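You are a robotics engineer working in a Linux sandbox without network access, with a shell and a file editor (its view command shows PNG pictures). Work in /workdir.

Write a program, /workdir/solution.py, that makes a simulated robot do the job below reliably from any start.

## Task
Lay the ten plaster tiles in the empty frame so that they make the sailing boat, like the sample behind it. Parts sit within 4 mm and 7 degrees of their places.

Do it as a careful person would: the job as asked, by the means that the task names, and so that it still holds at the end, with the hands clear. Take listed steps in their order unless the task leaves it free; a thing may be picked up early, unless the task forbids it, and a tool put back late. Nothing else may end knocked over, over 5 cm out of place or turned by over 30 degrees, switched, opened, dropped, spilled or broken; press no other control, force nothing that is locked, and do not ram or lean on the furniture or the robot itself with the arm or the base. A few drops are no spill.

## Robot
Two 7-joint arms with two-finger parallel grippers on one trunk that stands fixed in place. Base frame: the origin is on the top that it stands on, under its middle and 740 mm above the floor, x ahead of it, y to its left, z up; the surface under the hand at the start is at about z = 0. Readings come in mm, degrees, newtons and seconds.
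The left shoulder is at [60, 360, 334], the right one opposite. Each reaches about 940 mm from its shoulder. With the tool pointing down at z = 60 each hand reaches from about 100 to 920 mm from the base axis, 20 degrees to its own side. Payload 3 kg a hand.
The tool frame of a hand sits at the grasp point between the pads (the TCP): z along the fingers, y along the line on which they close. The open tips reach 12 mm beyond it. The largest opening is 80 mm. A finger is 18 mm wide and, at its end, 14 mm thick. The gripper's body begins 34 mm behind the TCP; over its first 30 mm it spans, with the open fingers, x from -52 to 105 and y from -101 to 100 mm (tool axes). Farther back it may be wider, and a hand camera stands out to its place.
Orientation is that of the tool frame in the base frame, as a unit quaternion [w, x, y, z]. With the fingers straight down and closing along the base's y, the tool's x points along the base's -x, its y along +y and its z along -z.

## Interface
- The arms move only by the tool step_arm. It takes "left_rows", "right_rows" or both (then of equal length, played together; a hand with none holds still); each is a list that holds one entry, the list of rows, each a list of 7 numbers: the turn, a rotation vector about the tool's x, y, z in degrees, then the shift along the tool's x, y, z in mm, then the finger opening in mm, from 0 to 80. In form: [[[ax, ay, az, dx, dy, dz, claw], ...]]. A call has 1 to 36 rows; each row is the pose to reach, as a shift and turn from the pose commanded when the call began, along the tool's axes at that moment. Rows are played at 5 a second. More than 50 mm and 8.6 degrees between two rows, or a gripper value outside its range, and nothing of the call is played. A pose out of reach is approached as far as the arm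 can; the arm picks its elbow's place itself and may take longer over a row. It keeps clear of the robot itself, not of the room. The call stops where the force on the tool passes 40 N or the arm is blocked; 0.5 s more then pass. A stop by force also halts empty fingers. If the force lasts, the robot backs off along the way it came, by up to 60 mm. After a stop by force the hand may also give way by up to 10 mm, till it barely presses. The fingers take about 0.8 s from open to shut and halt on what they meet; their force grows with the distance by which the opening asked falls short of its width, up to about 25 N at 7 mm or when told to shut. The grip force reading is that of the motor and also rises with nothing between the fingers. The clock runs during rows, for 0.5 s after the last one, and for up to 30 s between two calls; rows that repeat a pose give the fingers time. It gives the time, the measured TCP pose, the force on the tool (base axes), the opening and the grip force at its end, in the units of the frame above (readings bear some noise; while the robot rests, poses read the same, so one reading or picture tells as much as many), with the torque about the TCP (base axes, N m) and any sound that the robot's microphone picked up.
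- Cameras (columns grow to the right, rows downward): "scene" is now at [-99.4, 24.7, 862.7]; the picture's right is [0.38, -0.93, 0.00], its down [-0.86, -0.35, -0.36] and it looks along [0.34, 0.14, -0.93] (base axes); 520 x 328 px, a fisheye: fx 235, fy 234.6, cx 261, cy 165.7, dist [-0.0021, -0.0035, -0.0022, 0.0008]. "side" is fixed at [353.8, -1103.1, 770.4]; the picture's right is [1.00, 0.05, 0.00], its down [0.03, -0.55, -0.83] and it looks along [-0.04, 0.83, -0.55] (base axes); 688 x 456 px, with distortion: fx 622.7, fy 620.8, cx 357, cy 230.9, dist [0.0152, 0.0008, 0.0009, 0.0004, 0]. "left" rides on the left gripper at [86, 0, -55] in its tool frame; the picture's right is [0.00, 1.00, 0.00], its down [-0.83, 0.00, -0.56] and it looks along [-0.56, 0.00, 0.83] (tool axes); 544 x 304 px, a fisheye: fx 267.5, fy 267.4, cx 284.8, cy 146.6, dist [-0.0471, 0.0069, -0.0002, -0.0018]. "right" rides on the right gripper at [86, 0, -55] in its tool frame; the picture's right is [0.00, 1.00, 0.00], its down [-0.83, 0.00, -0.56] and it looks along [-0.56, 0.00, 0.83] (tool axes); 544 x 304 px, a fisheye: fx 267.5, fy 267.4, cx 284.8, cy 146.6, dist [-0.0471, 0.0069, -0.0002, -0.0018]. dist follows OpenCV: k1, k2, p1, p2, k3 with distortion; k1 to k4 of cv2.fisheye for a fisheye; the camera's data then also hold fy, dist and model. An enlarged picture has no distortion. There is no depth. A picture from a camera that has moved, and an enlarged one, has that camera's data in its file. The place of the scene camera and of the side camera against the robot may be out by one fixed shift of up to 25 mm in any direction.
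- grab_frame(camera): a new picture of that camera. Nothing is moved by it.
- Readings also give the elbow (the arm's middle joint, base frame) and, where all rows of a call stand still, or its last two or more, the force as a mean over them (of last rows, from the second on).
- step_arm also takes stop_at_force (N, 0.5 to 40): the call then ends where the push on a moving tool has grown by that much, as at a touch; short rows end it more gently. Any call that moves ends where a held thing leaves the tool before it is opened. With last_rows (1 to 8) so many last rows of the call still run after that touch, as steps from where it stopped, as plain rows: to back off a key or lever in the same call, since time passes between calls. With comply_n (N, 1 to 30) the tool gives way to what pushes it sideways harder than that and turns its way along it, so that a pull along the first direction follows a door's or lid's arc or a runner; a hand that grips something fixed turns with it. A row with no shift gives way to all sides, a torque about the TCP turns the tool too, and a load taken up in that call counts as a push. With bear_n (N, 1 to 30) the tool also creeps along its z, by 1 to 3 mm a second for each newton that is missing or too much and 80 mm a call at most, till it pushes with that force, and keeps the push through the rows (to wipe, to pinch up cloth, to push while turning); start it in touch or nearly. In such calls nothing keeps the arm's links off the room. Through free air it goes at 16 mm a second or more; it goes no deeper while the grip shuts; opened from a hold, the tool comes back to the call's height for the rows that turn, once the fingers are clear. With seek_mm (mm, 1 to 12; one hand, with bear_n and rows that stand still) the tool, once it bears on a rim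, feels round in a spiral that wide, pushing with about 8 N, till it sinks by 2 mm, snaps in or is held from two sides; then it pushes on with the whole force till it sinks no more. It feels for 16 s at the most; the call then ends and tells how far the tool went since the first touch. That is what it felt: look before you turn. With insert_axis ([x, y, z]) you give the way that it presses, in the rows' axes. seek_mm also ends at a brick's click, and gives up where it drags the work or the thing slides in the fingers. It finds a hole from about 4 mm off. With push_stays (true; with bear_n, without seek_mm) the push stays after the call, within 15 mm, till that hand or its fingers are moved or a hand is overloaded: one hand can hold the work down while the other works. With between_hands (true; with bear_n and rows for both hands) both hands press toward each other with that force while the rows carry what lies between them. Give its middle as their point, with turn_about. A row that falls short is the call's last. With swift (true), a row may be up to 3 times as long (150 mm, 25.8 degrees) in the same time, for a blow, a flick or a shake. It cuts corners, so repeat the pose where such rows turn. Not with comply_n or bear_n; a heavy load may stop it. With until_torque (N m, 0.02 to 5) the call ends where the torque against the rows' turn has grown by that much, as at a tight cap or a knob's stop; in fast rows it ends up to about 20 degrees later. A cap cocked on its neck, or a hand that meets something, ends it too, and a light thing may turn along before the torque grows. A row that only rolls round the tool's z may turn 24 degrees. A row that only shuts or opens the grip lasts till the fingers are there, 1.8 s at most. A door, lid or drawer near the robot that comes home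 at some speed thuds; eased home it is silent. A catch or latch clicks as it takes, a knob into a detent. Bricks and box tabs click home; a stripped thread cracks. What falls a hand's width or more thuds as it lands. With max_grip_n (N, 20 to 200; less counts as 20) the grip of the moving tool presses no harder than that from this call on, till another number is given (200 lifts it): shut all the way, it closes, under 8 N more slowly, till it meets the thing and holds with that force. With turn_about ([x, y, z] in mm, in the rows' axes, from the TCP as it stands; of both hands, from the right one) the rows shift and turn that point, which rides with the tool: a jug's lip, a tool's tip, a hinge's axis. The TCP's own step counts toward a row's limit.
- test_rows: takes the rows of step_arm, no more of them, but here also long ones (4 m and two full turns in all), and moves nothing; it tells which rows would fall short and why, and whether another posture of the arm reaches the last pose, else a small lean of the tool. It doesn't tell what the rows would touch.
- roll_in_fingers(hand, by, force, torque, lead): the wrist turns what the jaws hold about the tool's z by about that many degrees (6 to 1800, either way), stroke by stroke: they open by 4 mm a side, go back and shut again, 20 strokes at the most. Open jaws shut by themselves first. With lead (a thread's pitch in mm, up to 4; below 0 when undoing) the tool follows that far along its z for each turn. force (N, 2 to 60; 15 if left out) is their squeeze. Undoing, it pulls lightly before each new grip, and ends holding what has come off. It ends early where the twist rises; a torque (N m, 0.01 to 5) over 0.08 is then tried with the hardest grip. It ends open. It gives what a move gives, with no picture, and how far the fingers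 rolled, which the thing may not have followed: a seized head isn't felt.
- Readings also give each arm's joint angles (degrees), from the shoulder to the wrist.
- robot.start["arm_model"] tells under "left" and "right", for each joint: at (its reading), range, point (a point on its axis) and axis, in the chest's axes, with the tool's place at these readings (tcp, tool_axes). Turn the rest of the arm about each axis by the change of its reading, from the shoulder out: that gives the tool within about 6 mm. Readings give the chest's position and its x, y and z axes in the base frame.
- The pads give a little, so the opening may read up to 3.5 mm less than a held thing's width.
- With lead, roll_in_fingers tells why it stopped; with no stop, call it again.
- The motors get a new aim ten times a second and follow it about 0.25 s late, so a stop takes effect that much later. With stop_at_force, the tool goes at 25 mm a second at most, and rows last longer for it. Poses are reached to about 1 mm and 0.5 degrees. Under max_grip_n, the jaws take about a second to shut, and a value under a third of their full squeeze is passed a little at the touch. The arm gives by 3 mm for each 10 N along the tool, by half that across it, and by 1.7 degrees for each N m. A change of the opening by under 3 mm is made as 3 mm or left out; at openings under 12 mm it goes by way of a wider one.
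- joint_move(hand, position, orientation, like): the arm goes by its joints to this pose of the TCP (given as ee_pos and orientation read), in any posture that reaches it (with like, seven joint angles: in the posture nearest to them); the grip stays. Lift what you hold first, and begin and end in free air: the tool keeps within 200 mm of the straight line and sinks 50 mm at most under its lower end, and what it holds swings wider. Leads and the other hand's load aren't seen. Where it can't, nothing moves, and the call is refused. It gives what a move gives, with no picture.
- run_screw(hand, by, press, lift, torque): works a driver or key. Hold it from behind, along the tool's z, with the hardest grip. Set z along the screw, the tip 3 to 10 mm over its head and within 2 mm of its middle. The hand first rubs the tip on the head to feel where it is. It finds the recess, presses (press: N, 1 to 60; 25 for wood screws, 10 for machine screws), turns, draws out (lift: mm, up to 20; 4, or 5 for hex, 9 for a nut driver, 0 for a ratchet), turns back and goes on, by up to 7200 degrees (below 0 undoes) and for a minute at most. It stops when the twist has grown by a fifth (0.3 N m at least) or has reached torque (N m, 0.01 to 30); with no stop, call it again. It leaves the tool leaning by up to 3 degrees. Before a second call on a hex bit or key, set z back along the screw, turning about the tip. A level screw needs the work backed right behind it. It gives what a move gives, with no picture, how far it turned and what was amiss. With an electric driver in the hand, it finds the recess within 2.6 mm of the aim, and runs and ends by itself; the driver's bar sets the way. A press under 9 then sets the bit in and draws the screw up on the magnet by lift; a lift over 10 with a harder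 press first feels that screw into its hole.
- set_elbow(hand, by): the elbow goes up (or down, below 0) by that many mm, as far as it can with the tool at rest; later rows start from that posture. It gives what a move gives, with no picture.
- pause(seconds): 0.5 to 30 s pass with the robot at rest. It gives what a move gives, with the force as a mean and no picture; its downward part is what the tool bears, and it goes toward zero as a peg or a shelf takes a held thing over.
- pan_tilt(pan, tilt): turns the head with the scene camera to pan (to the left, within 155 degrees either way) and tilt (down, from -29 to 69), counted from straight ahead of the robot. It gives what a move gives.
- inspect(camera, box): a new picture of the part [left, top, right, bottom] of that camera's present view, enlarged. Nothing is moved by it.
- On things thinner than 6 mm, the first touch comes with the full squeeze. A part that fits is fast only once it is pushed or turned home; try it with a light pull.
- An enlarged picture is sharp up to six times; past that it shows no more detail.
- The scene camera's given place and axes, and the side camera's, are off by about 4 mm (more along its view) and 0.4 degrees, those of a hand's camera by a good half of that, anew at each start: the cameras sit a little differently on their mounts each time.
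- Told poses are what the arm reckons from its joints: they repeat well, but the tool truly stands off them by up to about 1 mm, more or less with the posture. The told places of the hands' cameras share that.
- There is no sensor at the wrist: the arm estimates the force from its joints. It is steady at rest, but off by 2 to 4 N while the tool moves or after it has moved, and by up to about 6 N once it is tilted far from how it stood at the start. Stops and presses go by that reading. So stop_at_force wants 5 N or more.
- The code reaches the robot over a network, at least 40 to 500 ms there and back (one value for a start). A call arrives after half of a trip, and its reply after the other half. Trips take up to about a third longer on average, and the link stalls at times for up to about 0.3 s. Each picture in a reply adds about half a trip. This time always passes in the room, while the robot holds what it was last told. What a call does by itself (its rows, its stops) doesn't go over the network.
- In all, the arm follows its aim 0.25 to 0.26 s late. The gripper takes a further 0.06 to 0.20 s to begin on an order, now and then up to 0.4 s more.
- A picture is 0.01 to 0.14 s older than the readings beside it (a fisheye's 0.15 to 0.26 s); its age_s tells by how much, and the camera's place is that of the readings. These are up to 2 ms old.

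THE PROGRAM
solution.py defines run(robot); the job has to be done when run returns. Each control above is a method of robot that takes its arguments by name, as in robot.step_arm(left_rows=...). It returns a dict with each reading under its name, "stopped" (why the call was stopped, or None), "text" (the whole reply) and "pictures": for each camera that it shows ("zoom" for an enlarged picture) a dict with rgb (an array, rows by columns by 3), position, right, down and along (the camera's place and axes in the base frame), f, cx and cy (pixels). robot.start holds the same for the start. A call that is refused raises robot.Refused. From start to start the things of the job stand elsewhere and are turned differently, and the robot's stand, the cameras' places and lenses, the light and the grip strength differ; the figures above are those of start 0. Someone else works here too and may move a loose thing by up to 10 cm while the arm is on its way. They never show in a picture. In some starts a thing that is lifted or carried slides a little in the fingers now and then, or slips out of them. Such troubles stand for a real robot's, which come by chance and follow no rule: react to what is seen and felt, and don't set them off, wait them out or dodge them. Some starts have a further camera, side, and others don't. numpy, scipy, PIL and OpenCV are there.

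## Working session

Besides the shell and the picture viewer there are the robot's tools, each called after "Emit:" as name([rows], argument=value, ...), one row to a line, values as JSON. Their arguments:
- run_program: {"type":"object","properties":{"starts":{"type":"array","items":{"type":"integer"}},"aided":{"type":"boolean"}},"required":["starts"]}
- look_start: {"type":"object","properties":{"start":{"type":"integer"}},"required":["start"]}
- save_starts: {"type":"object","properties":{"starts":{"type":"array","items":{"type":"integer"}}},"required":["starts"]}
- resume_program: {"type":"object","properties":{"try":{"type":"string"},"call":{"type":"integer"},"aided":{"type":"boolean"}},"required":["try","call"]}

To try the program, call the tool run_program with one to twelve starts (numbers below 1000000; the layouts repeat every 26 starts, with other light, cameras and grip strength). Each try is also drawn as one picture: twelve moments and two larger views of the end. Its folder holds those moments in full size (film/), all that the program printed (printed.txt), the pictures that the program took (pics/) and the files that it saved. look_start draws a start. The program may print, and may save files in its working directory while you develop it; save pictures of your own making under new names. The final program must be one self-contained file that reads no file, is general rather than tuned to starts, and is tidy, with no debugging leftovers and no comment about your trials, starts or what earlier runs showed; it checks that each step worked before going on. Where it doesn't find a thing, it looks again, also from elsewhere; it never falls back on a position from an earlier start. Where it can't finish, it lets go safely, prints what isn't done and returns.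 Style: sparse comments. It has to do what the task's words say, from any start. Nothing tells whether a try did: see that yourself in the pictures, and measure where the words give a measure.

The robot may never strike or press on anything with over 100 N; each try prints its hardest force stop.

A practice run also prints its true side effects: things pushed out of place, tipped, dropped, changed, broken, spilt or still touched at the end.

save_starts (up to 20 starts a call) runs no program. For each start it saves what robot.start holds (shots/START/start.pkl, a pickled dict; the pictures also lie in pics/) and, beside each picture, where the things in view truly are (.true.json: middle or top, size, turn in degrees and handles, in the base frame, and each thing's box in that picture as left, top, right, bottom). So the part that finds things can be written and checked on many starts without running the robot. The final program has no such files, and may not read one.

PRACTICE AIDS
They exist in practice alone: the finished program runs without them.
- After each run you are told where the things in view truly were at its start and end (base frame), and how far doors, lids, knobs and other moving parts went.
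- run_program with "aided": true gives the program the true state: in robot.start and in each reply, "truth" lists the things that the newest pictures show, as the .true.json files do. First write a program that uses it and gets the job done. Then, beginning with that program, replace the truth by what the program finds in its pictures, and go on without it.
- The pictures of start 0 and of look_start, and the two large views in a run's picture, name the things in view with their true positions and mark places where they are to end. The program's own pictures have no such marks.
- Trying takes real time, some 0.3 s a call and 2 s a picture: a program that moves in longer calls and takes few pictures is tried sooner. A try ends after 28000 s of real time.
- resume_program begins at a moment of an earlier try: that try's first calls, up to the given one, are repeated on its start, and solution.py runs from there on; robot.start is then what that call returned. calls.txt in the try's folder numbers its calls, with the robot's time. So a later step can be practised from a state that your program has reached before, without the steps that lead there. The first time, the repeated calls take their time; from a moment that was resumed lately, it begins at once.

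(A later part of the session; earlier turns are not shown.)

```bash
cd /workdir; ls; wc -l src/*.py dev/*.py; cat build.sh; cat src/p0_parts.py
```

```text
ba.py
build.sh
col1.py
dev
exp1.py
exp2.py
exp3.py
lg.sh
mont.py
o1.txt
o2.txt
part.py
pics
runs
shots
solution.py
src
start0
t1.py
t10.py
t11.py
t12.py
t13.py
t14.py
t15.py
t16.py
t17.py
t18.py
t19.py
t2.py
t3.py
t4.py
t5.py
t6.py
t7.py
t8.py
t9.py
tab.py
v.png
v2.png
  243 src/p0_parts.py
  284 src/p1_vision.py
  255 src/p2_plan.py
  132 src/p3_arms.py
  257 src/p4_survey.py
  308 src/p5_job.py
   48 dev/base.py
   21 dev/cam.py
   36 dev/col.py
   35 dev/kin.py
   41 dev/tail.py
   40 dev/util.py
 1700 total
cd /workdir; cat src/p*.py dev/tail.py > solution.py; python -c "import ast;ast.parse(open('solution.py').read())" && wc -l solution.py
"""Lay the ten tiles of the sailing-boat mosaic in the empty frame (mm, degrees, base frame)."""
from collections import Counter
from functools import lru_cache
from itertools import product

import cv2
import numpy as np
from scipy.ndimage import gaussian_filter1d
from scipy.optimize import least_squares
from scipy.sparse import csr_matrix
from scipy.sparse.csgraph import dijkstra
from scipy.spatial.distance import cdist
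from scipy.spatial.transform import Rotation


# ---------------------------------------------------------------- poses and polygons

def rot(axis, deg):
    a = np.radians(np.asarray(deg, float))
    R = np.zeros(a.shape + (3, 3))
    i, j = (axis + 1) % 3, (axis + 2) % 3
    R[..., axis, axis] = 1
    R[..., i, i] = R[..., j, j] = np.cos(a)
    R[..., j, i] = np.sin(a)
    R[..., i, j] = -np.sin(a)
    return R


def pose(p=(0, 0, 0), R=np.eye(3)):
    T = np.eye(4)
    T[:3, :3], T[:3, 3] = R, p
    return T


def flat(x, y, yaw, z=0.0):
    return pose((x, y, z), rot(2, yaw))


def twist(v):
    return pose(v[:3], Rotation.from_rotvec(v[3:], degrees=True).as_matrix())


def untwist(T):
    return np.r_[T[:3, 3], Rotation.from_matrix(T[:3, :3]).as_rotvec(degrees=True)]


def carry(T, P):
    return np.asarray(P, float) @ T[:3, :3].T + T[:3, 3]


def level(T, z=0.0):
    return flat(*T[:2, 3], yaw_of(T), z)


def raised(T, dz):
    return pose((0, 0, dz)) @ T


def yaw_of(T):
    return np.degrees(np.arctan2(T[1, 0], T[0, 0]))


def tilt_of(T):
    return np.degrees(np.arccos(min(1.0, abs(T[2, 2]))))


def wrap(deg):
    return (np.asarray(deg) + 180) % 360 - 180


def unit(v):
    return v / np.maximum(np.linalg.norm(v, axis=-1, keepdims=True), 1e-9)


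def at_height(xy, z):
    return np.c_[xy, np.full(len(xy), float(z))]


def rect(half_x, half_y):
    return np.array([(-1, -1), (1, -1), (1, 1), (-1, 1)]) * np.array([half_x, half_y], float)


def normals(poly):
    return unit(np.roll(poly, -1, 0) - poly)[:, ::-1] * (1, -1)


def grown(poly, by):
    n = normals(poly)
    m = np.roll(n, 1, 0)
    return poly + by * (n + m) / (1 + (n * m).sum(1))[:, None]


def hull(points):
    return cv2.convexHull(np.float32(points))[:, 0].astype(float)


def outside(poly, xy):
    """How far points lie outside a convex polygon (below zero inside)."""
    n = normals(poly)
    return (np.asarray(xy)[..., :2] @ n.T - (n * poly).sum(1)).max(-1)


def gap_between(a, b, shift=(0, 0)):
    """Clearance of two convex polygons (below zero where they overlap), the first one shifted."""
    n = np.vstack([normals(b), -normals(a)])
    return ((a @ n.T).min(0) - (b @ n.T).max(0) + np.asarray(shift) @ n.T).max(-1)


def outline_at(T, poly):
    return carry(T, at_height(poly, 0))[:, :2]


def along_outline(poly, step, trim):
    """Points spread along the sides, with the sides' outward normals."""
    points, outs = [], []
    for a, b, n in zip(poly, np.roll(poly, -1, 0), normals(poly)):
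        length = np.linalg.norm(b - a)
        t = np.linspace(trim, length - trim, max(2, int((length - 2 * trim) / step) + 1)) / length
        points.append(a + t[:, None] * (b - a))
        outs.append(np.tile(n, (len(t), 1)))
    return np.vstack(points), np.vstack(outs)


def grid(poly, step):
    lo, hi = poly.min(0), poly.max(0)
    return np.array(list(product(np.arange(lo[0], hi[0], step), np.arange(lo[1], hi[1], step))))


# A solid is a convex prism: pose, outline, and its two ends along z. ACROSS lays that z along x.
ACROSS = pose(R=np.eye(3)[:, [1, 2, 0]])


def distance_to(solid, P):
    T, poly, low, high = solid
    local = (P - T[:3, 3]) @ T[:3, :3]
    a, b = outside(poly, local), np.maximum(low - local[..., 2], local[..., 2] - high)
    return np.where((a > 0) & (b > 0), np.hypot(a, b), np.maximum(a, b))


# ---------------------------------------------------------------- the parts

SLAB, RELIEF, JOINT = 14.0, 24.0, 1.06
CHAMFER, FOOT, TAPER = 0.65, 0.6, 0.6
FLOOR, RIM = 14.0, 24.0
FRAME_OUT, FRAME_IN = rect(101, 80), rect(84.6, 63.6)
CLOUD = np.array([(-19.6, -2.3), (-18.2, -7.7), (-12.5, -10.3), (13.5, -10.3), (17.8, -7.5), (19.6, -2.8),
                  (15.7, 3.5), (7.8, 7.7), (-2.3, 10.3), (-9.3, 8.8), (-18.3, 1.5)])
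FISH = np.array([(17.7, 0), (16.4, 2.9), (4.8, 8.3), (0.2, 7.9), (-8.8, 3.1), (-17.3, 7), (-17.3, -7),
                 (-8.8, -3.1), (0.2, -7.9), (4.8, -8.3), (16.4, -2.9)])
HEART = np.array([(0, -11), (10.8, 1), (11.6, 6), (8.7, 10), (4, 10.8), (0, 8.3), (-4, 10.8), (-8.7, 10),
                  (-11.6, 6), (-10.8, 1)])
SHELL = np.array([(-1.3, -8.4), (1.3, -8.4), (9, 0.5), (8.6, 3.8), (3.8, 8.7), (-3.8, 8.7), (-8.6, 3.8), (-9, 0.5)])
CABIN = np.array([(-20.5, 0), (-18.5, -5.2), (-13, -7.5), (13, -7.5), (18.5, -5.2), (20.5, 0), (18.5, 5.2),
                  (13, 7.5), (-13, 7.5), (-18.5, 5.2)])


def rosette(corners, outer, inner):
    a = np.radians(90 + np.arange(2 * corners) * 180 / corners)
    return np.c_[np.cos(a), np.sin(a)] * np.tile([outer, inner], corners)[:, None]


class Tile:
    """A slab with a relief on top; its origin is under the middle of the relief."""

    def __init__(self, name, colour, cell, relief_colour, relief, middle):
        self.name, self.colour, self.relief_colour = name, colour, relief_colour
        self.outline = grown(np.array(cell, float), -JOINT / 2) - middle
        self.relief, self.knob = relief, hull(relief)
        self.home = pose((*middle, FLOOR))
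        self.size = np.linalg.norm(self.outline, axis=1).max()
        self.rims = [(self.outline, SLAB)]

        inner = grid(self.outline, 5.0)
        self.face = inner[(outside(self.outline, inner) < -1.5) & (outside(self.knob, inner) > 2)]
        self.top = np.array([p for p in grid(relief, 3.0) if cv2.pointPolygonTest(np.float32(relief), tuple(p), True) > 1.2])
        self.edge, self.out = along_outline(self.outline, 5, 2)

    def marks(self, lean):
        """Points that must (or must not) show a colour to an eye that is lean aside for each mm up."""
        z = np.where(self.out @ lean > 0, 1, SLAB)
        face = np.vstack([self.face, self.edge - 1.5 * self.out])
        face = face[(outside(self.knob, face + 5 * lean) > 1) & (outside(self.knob, face + 10 * lean) > 1)]
        foot = np.c_[self.edge - 1.5 * self.out, z][z < SLAB]
        return [(np.vstack([at_height(face, SLAB), foot]), self.colour, True),
                (at_height(self.top, RELIEF), self.relief_colour, True),
                (np.c_[self.edge + 2.5 * self.out, z], self.colour, False)]

    def solids(self, T):
        return [(T, self.outline, 0, SLAB), (T, self.knob, SLAB, RELIEF)]


def boat():
    def sea(x):
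        return x, -35 + x * 3 / 84

    def deck(x):
        return x, -7.65 + x * 2.5 / 84

    top, fold = (8, 63), (-24, 26.85)
    return [
        Tile('orange-fish sea tile', 'navy', [sea(-84), (-84, -63), (-14, -63), sea(4)], 'orange', FISH * 0.89, (-44.1, -49.2)),
        Tile('white-fish sea tile', 'navy', [sea(4), (-14, -63), (84, -63), sea(84)], 'white', FISH, (39.6, -48.6)),
        Tile('shell wave tile', 'green', [deck(-84), sea(-84), sea(-36), deck(-56)], 'white', SHELL, (-64.8, -24.3)),
        Tile('star wave tile', 'green', [deck(58), sea(36), sea(84), deck(84)], 'peach', rosette(5, 10.2, 5.9), (65.1, -20.6)),
        Tile('hull tile', 'red', [deck(-56), sea(-36), sea(36), deck(58)], 'white', CABIN, (0.5, -20.4)),
        Tile('small-cloud sky tile', 'sky', [(-84, 31), deck(-84), deck(-56), fold], 'white', CLOUD * 0.787, (-61.4, 12.8)),
        Tile('large-cloud sky tile', 'sky', [(-84, 63), (-84, 31), fold, top], 'white', CLOUD, (-44.7, 48.0)),
        Tile('sun sky tile', 'sky', [top, deck(58), deck(84), (84, 63)], 'yellow', rosette(8, 13.9, 13.9), (56.5, 34.1)),
        Tile('heart sail tile', 'white', [top, deck(-56), deck(8)], 'red', HEART, (-11.2, 11.5)),
        Tile('flower sail tile', 'yellow', [top, deck(8), deck(58)], 'white', rosette(6, 10.1, 8.2), (25.2, 10.3))]


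TILES = boat()


class Frame:
    size = 129.0
    rims = [(FRAME_OUT, RIM), (FRAME_IN[::-1], RIM)]
    on = np.vstack([along_outline(grown(FRAME_IN, by), step, 0)[0] for by, step in ((2.5, 20), (8, 10), (13.5, 20))])
    beside = along_outline(grown(FRAME_OUT, 4), 12, 0)

    @staticmethod
    def marks(lean):
        xy, out = Frame.beside
        return [(at_height(Frame.on, RIM), 'wood', True), (np.c_[xy, np.where(out @ lean > 0, 0, RIM)], 'wood', False)]


class Sample:
    size = 100.0
    plaque = pose((0, -6, 105), rot(0, 60))
    profile = np.array([(-68, 0), (66, 0), (66, 15), (38, 175), (16, 186), (-9, 175), (-68, 74)], float)

    @staticmethod
    def marks(_):
        return [(np.vstack([carry(Sample.plaque @ tile.home, at_height(tile.face[::2], SLAB))
                            for tile in TILES if tile.colour == colour]), colour, True)
                for colour in ('sky', 'navy', 'red', 'yellow', 'green')]

    @staticmethod
    def solid(T):
        return T @ ACROSS, Sample.profile, -101, 101
```

```bash
cd /workdir; cat src/p1_vision.py
```

```text
# ---------------------------------------------------------------- pictures

class View:
    """One picture with its camera; fix corrects the camera's told pose."""

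    def __init__(self, picture, fix=np.eye(4)):
        self.rgb = np.float32(picture['rgb'])
        u, _, w = np.linalg.svd(np.array([picture[k] for k in ('right', 'down', 'along')], float).T)
        self.told = pose(picture['position'], u @ w)
        self.T = self.told @ fix
        self.f = np.array([picture['f'], picture.get('fy', picture['f'])])
        self.centre = np.array([picture['cx'], picture['cy']])
        self.model, self.k = picture.get('model'), picture.get('dist')

    @property
    def eye(self):
        return self.T[:3, 3]

    def project(self, P):
        X = (np.asarray(P, float) - self.eye) @ self.T[:3, :3]
        xy, z, k = X[..., :2], X[..., 2:], self.k
        if self.model == 'fisheye':
            r = np.maximum(np.linalg.norm(xy, axis=-1, keepdims=True), 1e-9)
            a = np.minimum(np.arctan2(r, z), 1.45)
            xy = xy / r * a * (1 + k[0] * a ** 2 + k[1] * a ** 4 + k[2] * a ** 6 + k[3] * a ** 8)
        else:
            xy = xy / np.maximum(z, 1e-3)
            if k is not None:
                r2 = (xy ** 2).sum(-1, keepdims=True)
                xy = xy * (1 + k[0] * r2 + k[1] * r2 ** 2)
        return self.centre + self.f * xy

    def shows(self, P, border=2):
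        uv = self.project(P)
        return ((uv > border) & (uv < np.array(self.rgb.shape[1::-1]) - 1 - border)).all(-1)

    def colours(self, P):
        uv = np.float32(self.project(P))
        return cv2.remap(self.rgb, uv[..., 0], uv[..., 1], cv2.INTER_LINEAR, borderMode=cv2.BORDER_REPLICATE)


def hidden(eye, P, solids):
    """Which points have one of the convex prisms between them and the eye."""
    out = np.zeros(len(P), bool)
    for T, poly, low, high in solids:
        back = np.linalg.inv(T)
        a, b, side = carry(back, eye), carry(back, P), normals(poly)
        n = np.vstack([at_height(side, 0), (0, 0, 1), (0, 0, -1)])
        room = np.r_[(side * poly).sum(1), high, -low] - n @ a
        rate = (b - a) @ n.T
        rate[np.abs(rate) < 1e-9] = 1e-9
        t = room / rate
        enter, leave = np.where(rate < 0, t, 0).max(1), np.where(rate > 0, t, 1).min(1)
        out |= (enter < leave) & (enter < 0.995)
    return out


# Colours against the table top: red less green, blue less green, their spread, log brightness, its spread.
PALETTE = {'table': (0, 0, 0.045, -0.05, 0.3), 'wood': (0.2, -0.07, 0.075, -0.4, 0.3),
           'white': (-0.06, 0.09, 0.06, 0.3, 0.3), 'peach': (0.22, -0.11, 0.08, 0.1, 0.3),
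           'red': (0.64, 0.06, 0.16, -0.4, 0.5), 'navy': (-0.28, 0.66, 0.15, -0.5, 0.45),
           'sky': (-0.26, 0.35, 0.1, 0, 0.4), 'green': (-0.55, 0.17, 0.15, -0.4, 0.5),
           'yellow': (0.19, -0.58, 0.14, -0.1, 0.4), 'orange': (0.44, -0.4, 0.12, -0.1, 0.4)}


def tint(rgb, ground):
    c = (rgb + 2) / (ground + 2)
    mean = c.mean(-1)
    return (c[..., 0] - c[..., 1]) / mean, (c[..., 2] - c[..., 1]) / mean, np.log(mean)


def classify(rgb, ground):
    u, v, light = tint(rgb, ground)
    odds = {name: np.exp(-((u - a) ** 2 + (v - b) ** 2) / (2 * s * s) - (light - c) ** 2 / (2 * t * t))
            for name, (a, b, s, c, t) in PALETTE.items()}
    total = sum(odds.values()) + 0.01
    # In shade, white looks like the table and peach like wood.
    odds['white'] += 0.2 * odds['table']
    odds['peach'] += 0.5 * odds['wood']
    return {name: np.float32(p / total) for name, p in odds.items()}


class Chart:
    """A view laid flat on the plane of the slab tops, with each colour's likelihood."""

    def __init__(self, view, low, high, cell, blind=(), height=SLAB):
        self.view, self.low, self.cell, self.height = view, np.array(low, float), cell, height
        x, y = np.meshgrid(*(np.arange(a, b, cell) for a, b in zip(low, high)), indexing='ij')
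        P = np.dstack([x, y, np.full_like(x, height)])
        self.rgb = cv2.GaussianBlur(view.colours(P), (0, 0), 0.7)
        self.seen = view.shows(P)
        if blind:
            coarse = P[::3, ::3]
            shade = hidden(view.eye, coarse.reshape(-1, 3), blind).reshape(coarse.shape[:2])
            self.seen &= ~np.kron(shade, np.ones((3, 3), bool))[:len(x), :x.shape[1]]
        self.ground = self.table_colour()
        self.maps = {name: p * self.seen for name, p in classify(self.rgb, self.ground).items()}

    def table_colour(self):
        small, seen = self.rgb[::4, ::4], self.seen[::4, ::4]
        if seen.sum() < 20:
            return np.full_like(self.rgb, 128)
        u, v, light = tint(small, np.ones(3))
        beige = seen & (u > -0.05) & (u < 0.3) & (v < 0.02) & (v > -0.4) & (light > np.median(light[seen]) - 0.35)
        usual = ground = np.median(small[beige if beige.sum() > 20 else seen], 0)
        for _ in range(2):
            u, v, light = tint(small, ground)
            w = np.float32(seen * np.exp(-(u * u + v * v) / (2 * 0.045 ** 2) - light ** 2 / (2 * 0.4 ** 2)))[..., None]
            total = cv2.GaussianBlur(np.dstack([small * w, w]), (0, 0), 7 / self.cell)
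            ground = (total[..., :3] + 0.01 * usual) / (total[..., 3:] + 0.01)
        return cv2.resize(np.float32(ground), self.rgb.shape[1::-1])

    def cells(self, P):
        eye = self.view.eye
        xy = eye[:2] + (P[..., :2] - eye[:2]) * (eye[2] - self.height) / (eye[2] - P[..., 2:])
        ij = np.rint((xy - self.low) / self.cell).astype(int)
        return tuple(np.clip(ij[..., k], 0, self.seen.shape[k] - 1) for k in (0, 1))

    def place(self, i, j, z):
        eye = self.view.eye
        return eye[:2] + (self.low + self.cell * np.array([i, j]) - eye[:2]) * (eye[2] - z) / (eye[2] - self.height)

    def agreement(self, thing, poses):
        """How well the colours bear out each of some poses that lie close together."""
        eye, score = carry(np.linalg.inv(poses[len(poses) // 2]), self.view.eye), 1.0
        for points, colour, wanted in thing.marks(eye[:2] / max(10, eye[2] - SLAB)):
            ij = self.cells(points @ np.swapaxes(poses[:, :3, :3], 1, 2) + poses[:, None, :3, 3])
            share = self.maps[colour][ij].sum(-1) / np.maximum(self.seen[ij].sum(-1), 0.6 * max(1, len(points)))
            score = score * (share if wanted else (1 - share) ** 2)
        return score

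    def scores(self, thing, xy, z, yaws, reach, step):
        """For each turn, the best match on a grid of places: score, xy, yaw."""
        shifts = np.arange(-reach, reach + 0.01, step)
        places = np.array(list(product(shifts, shifts))) + xy
        for yaw in yaws:
            poses = np.tile(flat(0, 0, yaw, z), (len(places), 1, 1))
            poses[:, :2, 3] = places
            score = self.agreement(thing, poses)
            yield score.max(), places[score.argmax()], yaw

    def match(self, thing, xy, yaw=0.0, reach=9, swing=180, z=0.0):
        """The best few poses by colour, each with its score."""
        step, turn = max(3.0, reach / 6), min(10, 600 / thing.size)
        rough = self.scores(thing, xy, z, yaw + np.arange(-swing, swing + 0.01, turn), reach, step)
        rough, found = sorted(rough, key=lambda m: -m[0]), []
        for score, xy, yaw in rough:
            if len(found) < 3 and score > 0.6 * rough[0][0] and all(abs(wrap(yaw - yaw_of(T))) > 25 for _, T in found):
                fine = self.scores(thing, xy, z, yaw + np.linspace(-turn, turn, 7), step, step / 3)
                score, xy, yaw = max(fine, key=lambda m: m[0])
                found.append((score, flat(*xy, yaw, z)))
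        return found

    def blur(self, colour, mm):
        return cv2.GaussianBlur(self.maps[colour], (0, 0), mm / self.cell)

    def peaks(self, heat, count, apart, floor):
        for _ in range(count):
            i, j = np.unravel_index(heat.argmax(), heat.shape)
            if heat[i, j] < floor:
                return
            cv2.circle(heat, (int(j), int(i)), int(apart / self.cell), 0, -1)
            yield i, j

    def tile_guesses(self, tile, z=0.0):
        heat = self.blur(tile.relief_colour, 4) * self.blur(tile.colour, 11) * (1 - self.blur('table', 4))
        return [m for i, j in self.peaks(heat, 4, 22, 0.02) for m in self.match(tile, self.place(i, j, z + RELIEF), z=z)]

    def frame_guesses(self):
        a = np.hypot(*np.ogrid[-110:110:self.cell, -110:110:self.cell])
        ring = np.float32((a > 64) & (a < 110))
        heat = cv2.filter2D(self.maps['wood'], -1, ring / ring.sum(), borderType=cv2.BORDER_CONSTANT)
        return [m for i, j in self.peaks(heat, 3, 70, 0.1) for m in self.match(Frame, self.place(i, j, RIM), 0, 24, 90)]

    def sample_guesses(self):
        heat = (self.blur('sky', 40) * self.blur('navy', 50) * self.blur('red', 35) * self.blur('yellow', 35)) ** 0.25
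        return [m for i, j in self.peaks(heat, 3, 90, 0.01) for m in self.match(Sample, self.place(i, j, 115), -90, 48, 60)]


def edge_rays(view, thing, T, reach, blind, aloft):
    """Where the picture shows the thing's edges: model points, their directions, and the rays to what is seen."""
    found, eye = [], carry(np.linalg.inv(T), view.eye)
    for poly, z in thing.rims:
        xy, out = along_outline(poly, max(1.5 if aloft else 2.5, thing.size / 25), 3 if aloft else 4.5)
        lean = ((eye[:2] - xy) * out).sum(1) / (eye[2] - z)
        X, N = at_height(xy, z - CHAMFER), at_height(out, 0)
        X[lean < -1] += CHAMFER * ((0, 0, 1) - N[lean < -1])
        found.append((X, N, lean, lean > 0.03))
        if aloft:
            near = lean > 0.03
            found.append((at_height(xy[near] - TAPER * out[near], FOOT), N[near], lean[near], np.zeros(near.sum(), bool)))
    X, N, lean, facing = (np.concatenate(part) for part in zip(*found))
    P, out, run = carry(T, X), N @ T[:3, :3].T, np.cross((0, 0, 1), N) @ T[:3, :3].T
    uv = view.project(P)
    along, across = view.project(P + run) - uv, view.project(P + out) - uv
    scale = np.abs(along[:, 0] * across[:, 1] - along[:, 1] * across[:, 0]) / np.maximum(np.linalg.norm(along, axis=1), 1e-6)
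    keep = view.shows(P, 5) & (scale > 0.3)
    for side in (-1, 1):
        keep &= ~hidden(view.eye, P + side * (0.6 + reach / 2) * out, blind)
    # A side face that is only a few pixels wide blurs into the edge.
    keep &= ~facing | (lean * 11 * scale > 3) & (lean > 0.27 * aloft)
    if keep.sum() < 4:
        return None
    X, N, P, out, run, scale, facing = (a[keep] for a in (X, N, P, out, run, scale, facing))

    step = np.maximum(0.5 / scale, max(reach / 40, 0.1 * aloft))
    k = np.arange(-48, 49)
    line = P[:, None] + (step[:, None] * k)[..., None] * out[:, None]
    profile = np.mean([view.colours(line + t * run[:, None]) for t in np.linspace(-1.2, 1.2, 7)], 0)
    light = profile.mean(-1) + 8
    falls = -gaussian_filter1d(np.log(light), 1.7, axis=1, order=1)
    hue = np.linalg.norm(gaussian_filter1d(profile / light[..., None], 1.7, axis=1, order=1), axis=-1)
    # In the hand's shade a top may be darker than the side; the step then lies above the chamfer.
    power = np.where(facing[:, None], np.abs(falls) if aloft else falls, np.hypot(hue, 0.3 * falls))
    span = np.maximum(reach / step, 4)[:, None] + (facing * aloft * 2 * CHAMFER / step)[:, None]
    peak = (power >= np.roll(power, 1, 1)) & (power > np.roll(power, -1, 1)) & (np.abs(k) <= span)
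    rank = np.where(peak, power * np.exp(-0.5 * (k / span) ** 2), 0)
    if isinstance(thing, Tile) and not aloft:
        rank[falls < 0] *= 0.4  # Beyond a dark joint, the light rises again at the neighbour.
    i, rows = np.clip(rank.argmax(1), 1, len(k) - 2), np.arange(len(P))
    a, b, c = (power[rows, i + d] for d in (-1, 0, 1))
    offset = (k[i] + np.clip(0.5 * (a - c) / np.minimum(a - 2 * b + c, -1e-9), -1, 1)) * step
    X = X + (facing & (falls[rows, i] < 0))[:, None] * CHAMFER * ((0, 0, 1) - N)
    rays = unit(P + offset[:, None] * out - view.eye)
    noise = np.hypot(0.15 if aloft else 0.1, 0.25 / scale)
    return X, np.cross((0, 0, 1), N), rays, np.tile(view.eye, (len(X), 1)), noise, (rank.max(1) > 0) & (b > 0.004)


def fit(views, thing, T0, spread, reaches=(3, 1.5, 0.8), blind=(), pinch=None):
    """Pose from the edges, near T0 by the given spreads: pose, share of edges that agree, its uncertainty.

    For a thing in the fingers, pinch tells where on it they are; the spreads then count from there.
    """
    x, spread, aloft = np.zeros(6), np.array(spread, float), pinch is not None
    share, doubt, axes = 0.0, spread, pinch if aloft else np.eye(4)

    def placed(x):
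        return T0 @ axes @ twist(x) @ np.linalg.inv(axes)

    for reach in reaches:
        T = placed(x)
        own = [(T, thing.knob, SLAB, RELIEF)] if isinstance(thing, Tile) else []
        parts = [edge_rays(view, thing, T, reach, list(blind) + own, aloft) for view in views]
        parts = [part for part in parts if part]
        if not parts:
            return T0, 0.0, spread
        X, D, rays, eyes, noise, good = (np.concatenate(part) for part in zip(*parts))

        def misses(x):
            T = placed(x)
            sight = carry(T, X) - eyes
            return (unit(np.cross(sight, D @ T[:3, :3].T)) * rays).sum(1) * np.linalg.norm(sight, axis=1)

        for width in (1.0, 0.6, 0.35, 0.25):
            r = misses(x)
            J = np.stack([(misses(x + 1e-3 * e) - r) / 1e-3 for e in np.eye(6)], 1)
            w = good / (1 + (r / np.maximum(width * reach, noise)) ** 2) ** 2 / (3 * noise) ** 2
            H = J.T @ (J * w[:, None]) + np.diag(spread ** -2)
            x -= np.linalg.solve(H, J.T @ (w * r) + x / spread ** 2)
        share = np.mean(good & (np.abs(misses(x)) < 2.2 * noise))
        doubt = np.sqrt(np.diag(np.linalg.inv(H)))
    return placed(x), share, doubt


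def best_fit(views, thing, guesses, spread, reaches, blind=()):
    """The guess whose colours and edges agree best with the pictures: quality, pose."""
    best = 0.0, None
    for score, T in sorted(guesses, key=lambda m: -m[0])[:6]:
        if score ** 0.5 > best[0]:
            T, share, _ = fit(views, thing, T, spread, reaches, blind)
            best = max(best, (score ** 0.5 * share, T), key=lambda m: m[0])
    return best


def tumble(charts, tile, T):
    """Raise and tip a guess until its colours fit the views from all sides: score, pose."""
    random, score = np.random.default_rng(0), 0.0
    for size in np.geomspace(1, 0.08, 14):
        poses = np.array([T] + [T @ twist(v) for v in random.normal(size=(200, 6)) * size * (5, 5, 6, 12, 12, 10)])
        scores = np.prod([chart.agreement(tile, poses) for chart in charts], 0) * (poses[:, 2, 3] > -2)
        score, T = scores.max() ** (1 / len(charts)), poses[scores.argmax()]
    return score, T
```

```bash
cd /workdir; cat src/p2_plan.py
```

```text
# ---------------------------------------------------------------- the arms and their paths

HANDS = ('left', 'right')
OTHER = {'left': 'right', 'right': 'left'}
MIRROR = {'left': np.array([1, -1, 1.0]), 'right': np.ones(3)}
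SHOULDER = np.array([60, -360, 334.0])
LINKS = np.array([(0, 0, 0), (0, 0, 0), (82.5, 0, 316), (-82.5, 0, 384), (0, 0, 0), (-88, 0, 0), (0, 0, 207)])
LOWEST, HIGHEST = np.array([-164, -99, -164, 6, -164, -33, -209]), np.array([164, 99, 164, 174, 164, 179, 119])
PARKED = np.array([0, -35, 0, 115, 0, 100, 0.0])
DOWN = pose(R=np.diag([-1.0, 1, -1]))
MARGIN = 12.0

# The arm as balls: link, place on it, radius. Link 7 is the tool.
BALLS = np.array([
    (0, 0, -80, 0, 56), (0, 0, -30, 0, 60), (0, 0, -20, -70, 58), (0, 0, 0, -120, 58), (0, 0, 0, -170, 60),
    (1, 0, 30, 0, 58), (1, 0, 80, 0, 56), (1, 0, 20, 70, 56), (1, 0, 0, 120, 56), (1, 0, 0, 170, 56),
    (2, 0, 0, 216, 58), (2, 30, 20, 270, 55), (2, 82, 60, 316, 53), (2, 82, 20, 316, 54),
    (3, 0, -20, 0, 54), (3, 0, -60, 0, 53), (3, -50, -20, 35, 54), (3, -82, 0, 95, 56),
    (4, 0, 0, -230, 55), (4, 0, 45, -180, 45), (4, 0, 75, -130, 35), (4, 0, 88, -75, 35), (4, 0, 82, 0, 48),
    (4, 0, 30, 0, 48), (5, 0, -5, 0, 48), (5, -44, 0, 0, 48), (5, -88, 0, -35, 46), (5, -88, 0, 15, 46),
    (7, 0, 0, -137, 46), (7, 0, -58, -122, 30), (7, 0, 55, -110, 26),
    *[(7, 0, y, z, r) for y in (-80, -50, 50, 80) for z, r in ((-88, 28), (-56, 25))],
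    (7, 0, -38, -8, 14), (7, 0, 0, -8, 14), (7, 0, 38, -8, 14), (7, 0, 0, -60, 52), (7, 86, 0, -55, 22)], float)
BALL_LINK, BALL_SIZE = BALLS[:, 0].astype(int), BALLS[:, 4]
FIXTURES = [(pose(), rosette(6, 52, 52), 0, 90), (pose((8, 0, 0)), rect(68, 30), 60, 120),
            (pose((12, 0, 0), rot(1, -6.8)), rosette(4, 27, 27), 0, 900),
            *[(flat(60, y, 0), rosette(16, 95, 95), 0, 150) for y in (-360, 360)]]


def tool(x, y, z, yaw, lean=0.0):
    """The tool pointing down; a lean tips it about the line on which the fingers close."""
    return flat(x, y, yaw, z) @ pose(R=rot(1, lean)) @ DOWN


def key_of(T):
    return np.r_[T[:3, 3], np.degrees([np.arctan2(-T[0, 1], T[1, 1]), np.arctan2(T[2, 0], -T[2, 2])])]


def chain(q):
    R, p, links = np.eye(3), np.broadcast_to(SHOULDER, q.shape[:-1] + (3,)), []
    for i in range(7):
        R = R @ rot(1 if i % 2 else 2, q[..., i])
        links.append((p, R))
        p = p + R @ LINKS[i]
    return links + [(p, R)]


def forward(hand, q):
    p, R = chain(q)[-1]
    return p * MIRROR[hand], R * np.outer(MIRROR[hand], MIRROR[hand])


def balls(hand, q):
    out = np.empty(q.shape[:-1] + (len(BALLS), 3))
    for i, (p, R) in enumerate(chain(q)):
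        out[..., BALL_LINK == i, :] = p[..., None, :] + BALLS[BALL_LINK == i, 1:4] @ np.swapaxes(R, -1, -2)
    return out * MIRROR[hand]


def postures(hand, T):
    """Joint angles that reach a pose, for a grid of angles of the last joint."""
    j7 = np.arange(-204, 115, 2.0)
    p, R = T[:3, 3] * MIRROR[hand], T[:3, :3] * np.outer(MIRROR[hand], MIRROR[hand])
    R6 = R @ rot(2, -j7)
    V = p - R @ LINKS[6] - R6 @ LINKS[5] - SHOULDER
    upper, fore = np.linalg.norm(LINKS[2:4], axis=1)
    bend = np.arctan2(np.abs(LINKS[2:4, 0]), LINKS[2:4, 2]).sum()
    with np.errstate(invalid='ignore'):
        j4 = np.degrees(np.arccos(((V * V).sum(1) - upper ** 2 - fore ** 2) / (2 * upper * fore)) + bend)
        V4, V6 = rot(1, -j4) @ LINKS[2] + LINKS[3], np.einsum('nij,ni->nj', R6, V)
        j5 = np.degrees(np.arcsin(-V6[:, 1] / V4[:, 0]))
    j6 = wrap(np.degrees(np.arctan2(V4[:, 0] * np.cos(np.radians(j5)), V4[:, 2]) - np.arctan2(V6[:, 0], V6[:, 2])))
    R3 = R6 @ rot(1, -j6) @ rot(2, -j5) @ rot(1, -j4)
    j1, j3 = np.degrees([np.arctan2(R3[:, 1, 2], R3[:, 0, 2]), np.arctan2(R3[:, 2, 1], -R3[:, 2, 0])])
    j2 = np.degrees(np.arccos(np.clip(R3[:, 2, 2], -1, 1)))
    q = np.vstack([np.c_[j1, j2, j3, j4, j5, j6, j7], np.c_[wrap(j1 + 180), -j2, wrap(j3 + 180), j4, j5, j6, j7]])
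    return q[((q > LOWEST + 4) & (q < HIGHEST - 4)).all(1)]


class Room:
    """What the arms have to keep clear of. They stay over the part of the table that the work takes up."""

    def __init__(self):
        self.limit = np.array([720.0, 510.0])
        self.solids = list(FIXTURES)
        self.low = []

    def distance(self, P):
        return np.min([distance_to(solid, P) for solid in self.solids] + [(self.limit - P[..., :2]).min(-1)], 0)

    def headroom(self, P):
        return np.min([distance_to(solid, P) for solid in self.low if P[:, 2].min() < 75] + [P[:, 2] + 8], 0)


class Planner:
    """Paths for one arm while the other is parked; load holds the corners of what it carries, in tool axes."""

    def __init__(self, room, hand, load=(), other=PARKED):
        self.room, self.hand, self.load = room, hand, np.reshape(load, (-1, 3))
        self.other = balls(OTHER[hand], other)

    def clearance(self, q):
        B, (p, R) = balls(self.hand, q), forward(self.hand, q)
        moving, root, tip = BALL_LINK >= 2, BALL_LINK <= 2, BALL_LINK >= 5
        P, size = B[:, moving], BALL_SIZE[moving]
        others = (cdist(P.reshape(-1, 3), self.other) - BALL_SIZE).min(1).reshape(P.shape[:2])
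        own = np.linalg.norm(B[:, root, None] - B[:, None, tip], axis=-1) - BALL_SIZE[root, None] - BALL_SIZE[tip]
        return np.min([(np.minimum(self.room.distance(P), others) - size).min(1), own.min((1, 2)),
                       (B[..., 2] - BALL_SIZE - 45)[:, BALL_LINK < 7].min(1), self.room.headroom(B[:, -1]) - 13,
                       self.room.distance(p[:, None] + self.load @ np.swapaxes(R, 1, 2)).min(1, initial=999)], 0)

    def options(self, T, margin=MARGIN):
        """Free postures at a pose, and how awkward each is."""
        q = postures(self.hand, T)
        if not len(q):
            return q, np.zeros(0)
        clear, slack = self.clearance(q), np.minimum(q - LOWEST, HIGHEST - q)
        strain = (np.maximum(0, 1 - slack / 20) ** 2).sum(1) * 2 + np.maximum(0, 1 - clear / 60) ** 2 * 3
        strain += (q[:, 4] / 90) ** 2 + (q[:, 2] / 90) ** 2 + np.maximum(0, 1 - q[:, 3] / 60) * 5
        return q[clear > margin], strain[clear > margin]

    def ease(self, T):
        return self.options(T)[1].min(initial=np.inf)

    def courses(self, a, b):
        """Tool paths between two keys (x, y, z, yaw, lean), the likeliest first."""
        vias = [(a[:3] + b[:3]) / 2, (*a[:2], b[2]), (*b[:2], a[2]),
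                *product((230, 310, 390), (-480, -340, -200, -70, 70, 200, 340, 480), {a[2], b[2]})]
        if not len(self.load):
            vias += [(*b[:2], 260), (*a[:2], 260)]
        body = np.vstack([BALLS[BALL_LINK == 7, 1:], np.c_[self.load, np.zeros(len(self.load))]])
        short = wrap(b[3] - a[3])
        for turn in (short, short - np.copysign(360, short)):
            change, found = np.array([turn, b[4] - a[4]]), []
            for via, (first, last) in product(vias, ((0.5, 0.5), (0, 1), (0, 0), (1, 1))):
                ends = np.array([a, *[(*p, *(a[3:] + k * change)) for p, k in ((via, first), (via, last), (b[:3], 1))]])
                counts = np.ceil(np.linalg.norm(np.diff(ends, axis=0) / (25, 25, 25, 10, 6), axis=1)).astype(int)
                keys = np.vstack([a] + [np.linspace(u, v, n + 1)[1:] for u, v, n in zip(ends, ends[1:], counts)])
                radius = np.linalg.norm(keys[:, :2] - (SHOULDER * MIRROR[self.hand])[:2], axis=1)
                found.append((len(keys) + np.maximum(0, 310 - radius).sum() / 15, keys))
            tried = 0
            for _, keys in sorted(found, key=lambda m: m[0]):
                P = keys[:, None, :3] + body[:, :3] @ DOWN[:3, :3] @ rot(1, -keys[:, 4]) @ rot(2, -keys[:, 3])
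                clear = (self.room.distance(P) - body[:, 3]).min(1)
                if clear.min() > min(2 * MARGIN, clear[0] - 1, clear[-1] - 1):
                    tried += 1
                    yield keys
                if tried == 4:
                    break

    def follow(self, keys, start, goal, margin):
        """The cheapest run of postures along a tool path: cost, joint angles."""
        layers = []
        for key in keys:
            layers.append(self.options(tool(*key), margin))
            if not len(layers[-1][0]):
                return np.inf, None
        layers = [layers[0] if start is None else (start[None], np.zeros(1))] + layers
        layers.append(layers[-1] if goal is None else (goal[None], np.zeros(1)))
        q, strain = (np.concatenate(part) for part in zip(*layers))
        bounds = np.cumsum([0] + [len(layer[0]) for layer in layers])
        edges = [(np.full(bounds[1], len(q)), np.arange(bounds[1]), 1 + 100 * strain[:bounds[1]])]
        for lo, mid, hi in zip(bounds, bounds[1:], bounds[2:]):
            apart = cdist(q[lo:mid], q[lo:hi])
            i, j = np.nonzero(apart < 40)
            edges.append((i + lo, j + lo, 1 + apart[i, j] + apart[i, j] ** 2 / 60 + 4 * strain[j + lo]))
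        i, j, weight = (np.concatenate(part) for part in zip(*edges))
        cost, before = dijkstra(csr_matrix((weight, (i, j)), shape=(len(q) + 1,) * 2), indices=len(q), return_predecessors=True)
        cost = cost[bounds[-2]:-1] + 100 * strain[bounds[-2]:]
        path = [bounds[-2] + cost.argmin()]
        while 0 <= before[path[-1]] < len(q):
            path.append(before[path[-1]])
        return cost.min(), q[path[::-1]]

    def direct(self, a, b, margin):
        """Whether the joints may run straight from one posture to another."""
        q = np.linspace(a, b, int(np.abs(b - a).max() / 3) + 3)
        p, R = forward(self.hand, q)
        stray = np.linalg.norm(p - np.linspace(p[0], p[-1], len(p)), axis=1).max()
        rise = p[:, 2] - np.linspace(p[0, 2], p[-1, 2], len(p))
        if len(self.load):
            level = (R[:, 2] @ R[0, 2]).min() > np.cos(np.radians(4)) and -3 < rise.min() and rise.max() < 12
        else:
            level = R[:, 2, 2].max() < -0.75 and p[:, 2].min() > min(p[0, 2], p[-1, 2]) - 8
        return level and stray < 100 and np.abs(b - a).max() < 130 and self.clearance(q).min() > margin

    def route(self, A, B, start=None, goal=None):
        """Cost and joint waypoints from one tool pose to another; either end's posture may be left free."""
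        margin = MARGIN if start is None else min(MARGIN, self.clearance(start[None])[0] - 2)
        best = np.inf, None
        for keys in self.courses(key_of(A), key_of(B)):
            best = min(best, self.follow(keys, start, goal, margin), key=lambda m: m[0])
            if best[0] < 45 * len(keys) + 150:
                break
        cost, q = best
        if cost == np.inf:
            return cost, None
        clear, stops = self.clearance(q), [0]
        while stops[-1] < len(q) - 1:
            i = stops[-1]
            stops.append(next(j for j in range(len(q) - 1, i, -1) if j == i + 1 or
                              self.direct(q[i], q[j], min(35, clear[i:j + 1].min() - 3))))
        return cost, q[stops]


# ---------------------------------------------------------------- grips

TIP, PAD, FINGER = 12.0, 9.0, 14.0
LIFT = 52.0


class Grip:
    """A way to hold a tile by its relief: the tool's pose on the tile, the width held and how unsteady it is."""

    def __init__(self, tile, yaw, lean=0.0):
        self.yaw = yaw
        rim = along_outline(tile.relief, 0.3, 0)[0]

        def jaws(turn):
            x, y = (rim @ rot(2, yaw + turn)[:2, :2]).T
            y = y[np.abs(x) < PAD - 1]
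            return y.min(), y.max()

        low, high = jaws(0)
        self.width = high - low
        height = SLAB + 0.6 + TIP * np.cos(np.radians(lean)) + PAD * np.sin(np.radians(abs(lean)))
        self.T = flat(0, 0, yaw) @ tool(lean / 10, (low + high) / 2, height, 0, lean)
        self.pinch = flat(0, 0, yaw) @ pose((0, (low + high) / 2, 20))
        self.load = carry(np.linalg.inv(self.T), at_height(tile.outline, 0))
        one, two = (np.ptp(jaws(turn)) - self.width for turn in (-7, 7))
        self.holds = min(one, two) > -0.05 or abs(one - two) < 0.1
        self.flaw = min(1.2, max(0, 0.3 - min(one, two)) * 2) + self.width / 30 + abs(lean) / 15 + (not self.holds)

    def fingers(self, T, spare):
        """The ground that both fingers cover when they stand off the relief by spare."""
        return outline_at(T @ self.pinch, rect(PAD, self.width / 2 + spare + FINGER))


@lru_cache
def firm_grips(tile):
    kept = []
    for grip in sorted((Grip(tile, yaw) for yaw in range(0, 180, 3)), key=lambda grip: grip.flaw):
        if grip.holds and all(abs(wrap(2 * (grip.yaw - other.yaw))) > 50 for other in kept):
            kept.append(grip)
    return kept + [Grip(tile, grip.yaw + 180) for grip in kept]


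@lru_cache
def fetching_grips(tile):
    """Also slanted and leaning grips, for a tile that lies in a tight place."""
    yaws = {grip.yaw + off for grip in firm_grips(tile) for off in (0, -15, 15, -28, 28)[:1 + 24 // len(firm_grips(tile))]}
    return sorted((Grip(tile, yaw, lean) for yaw in yaws for lean in (0, -12, 12, -22, 22, -30, 30, -35)),
                  key=lambda grip: grip.flaw)
```

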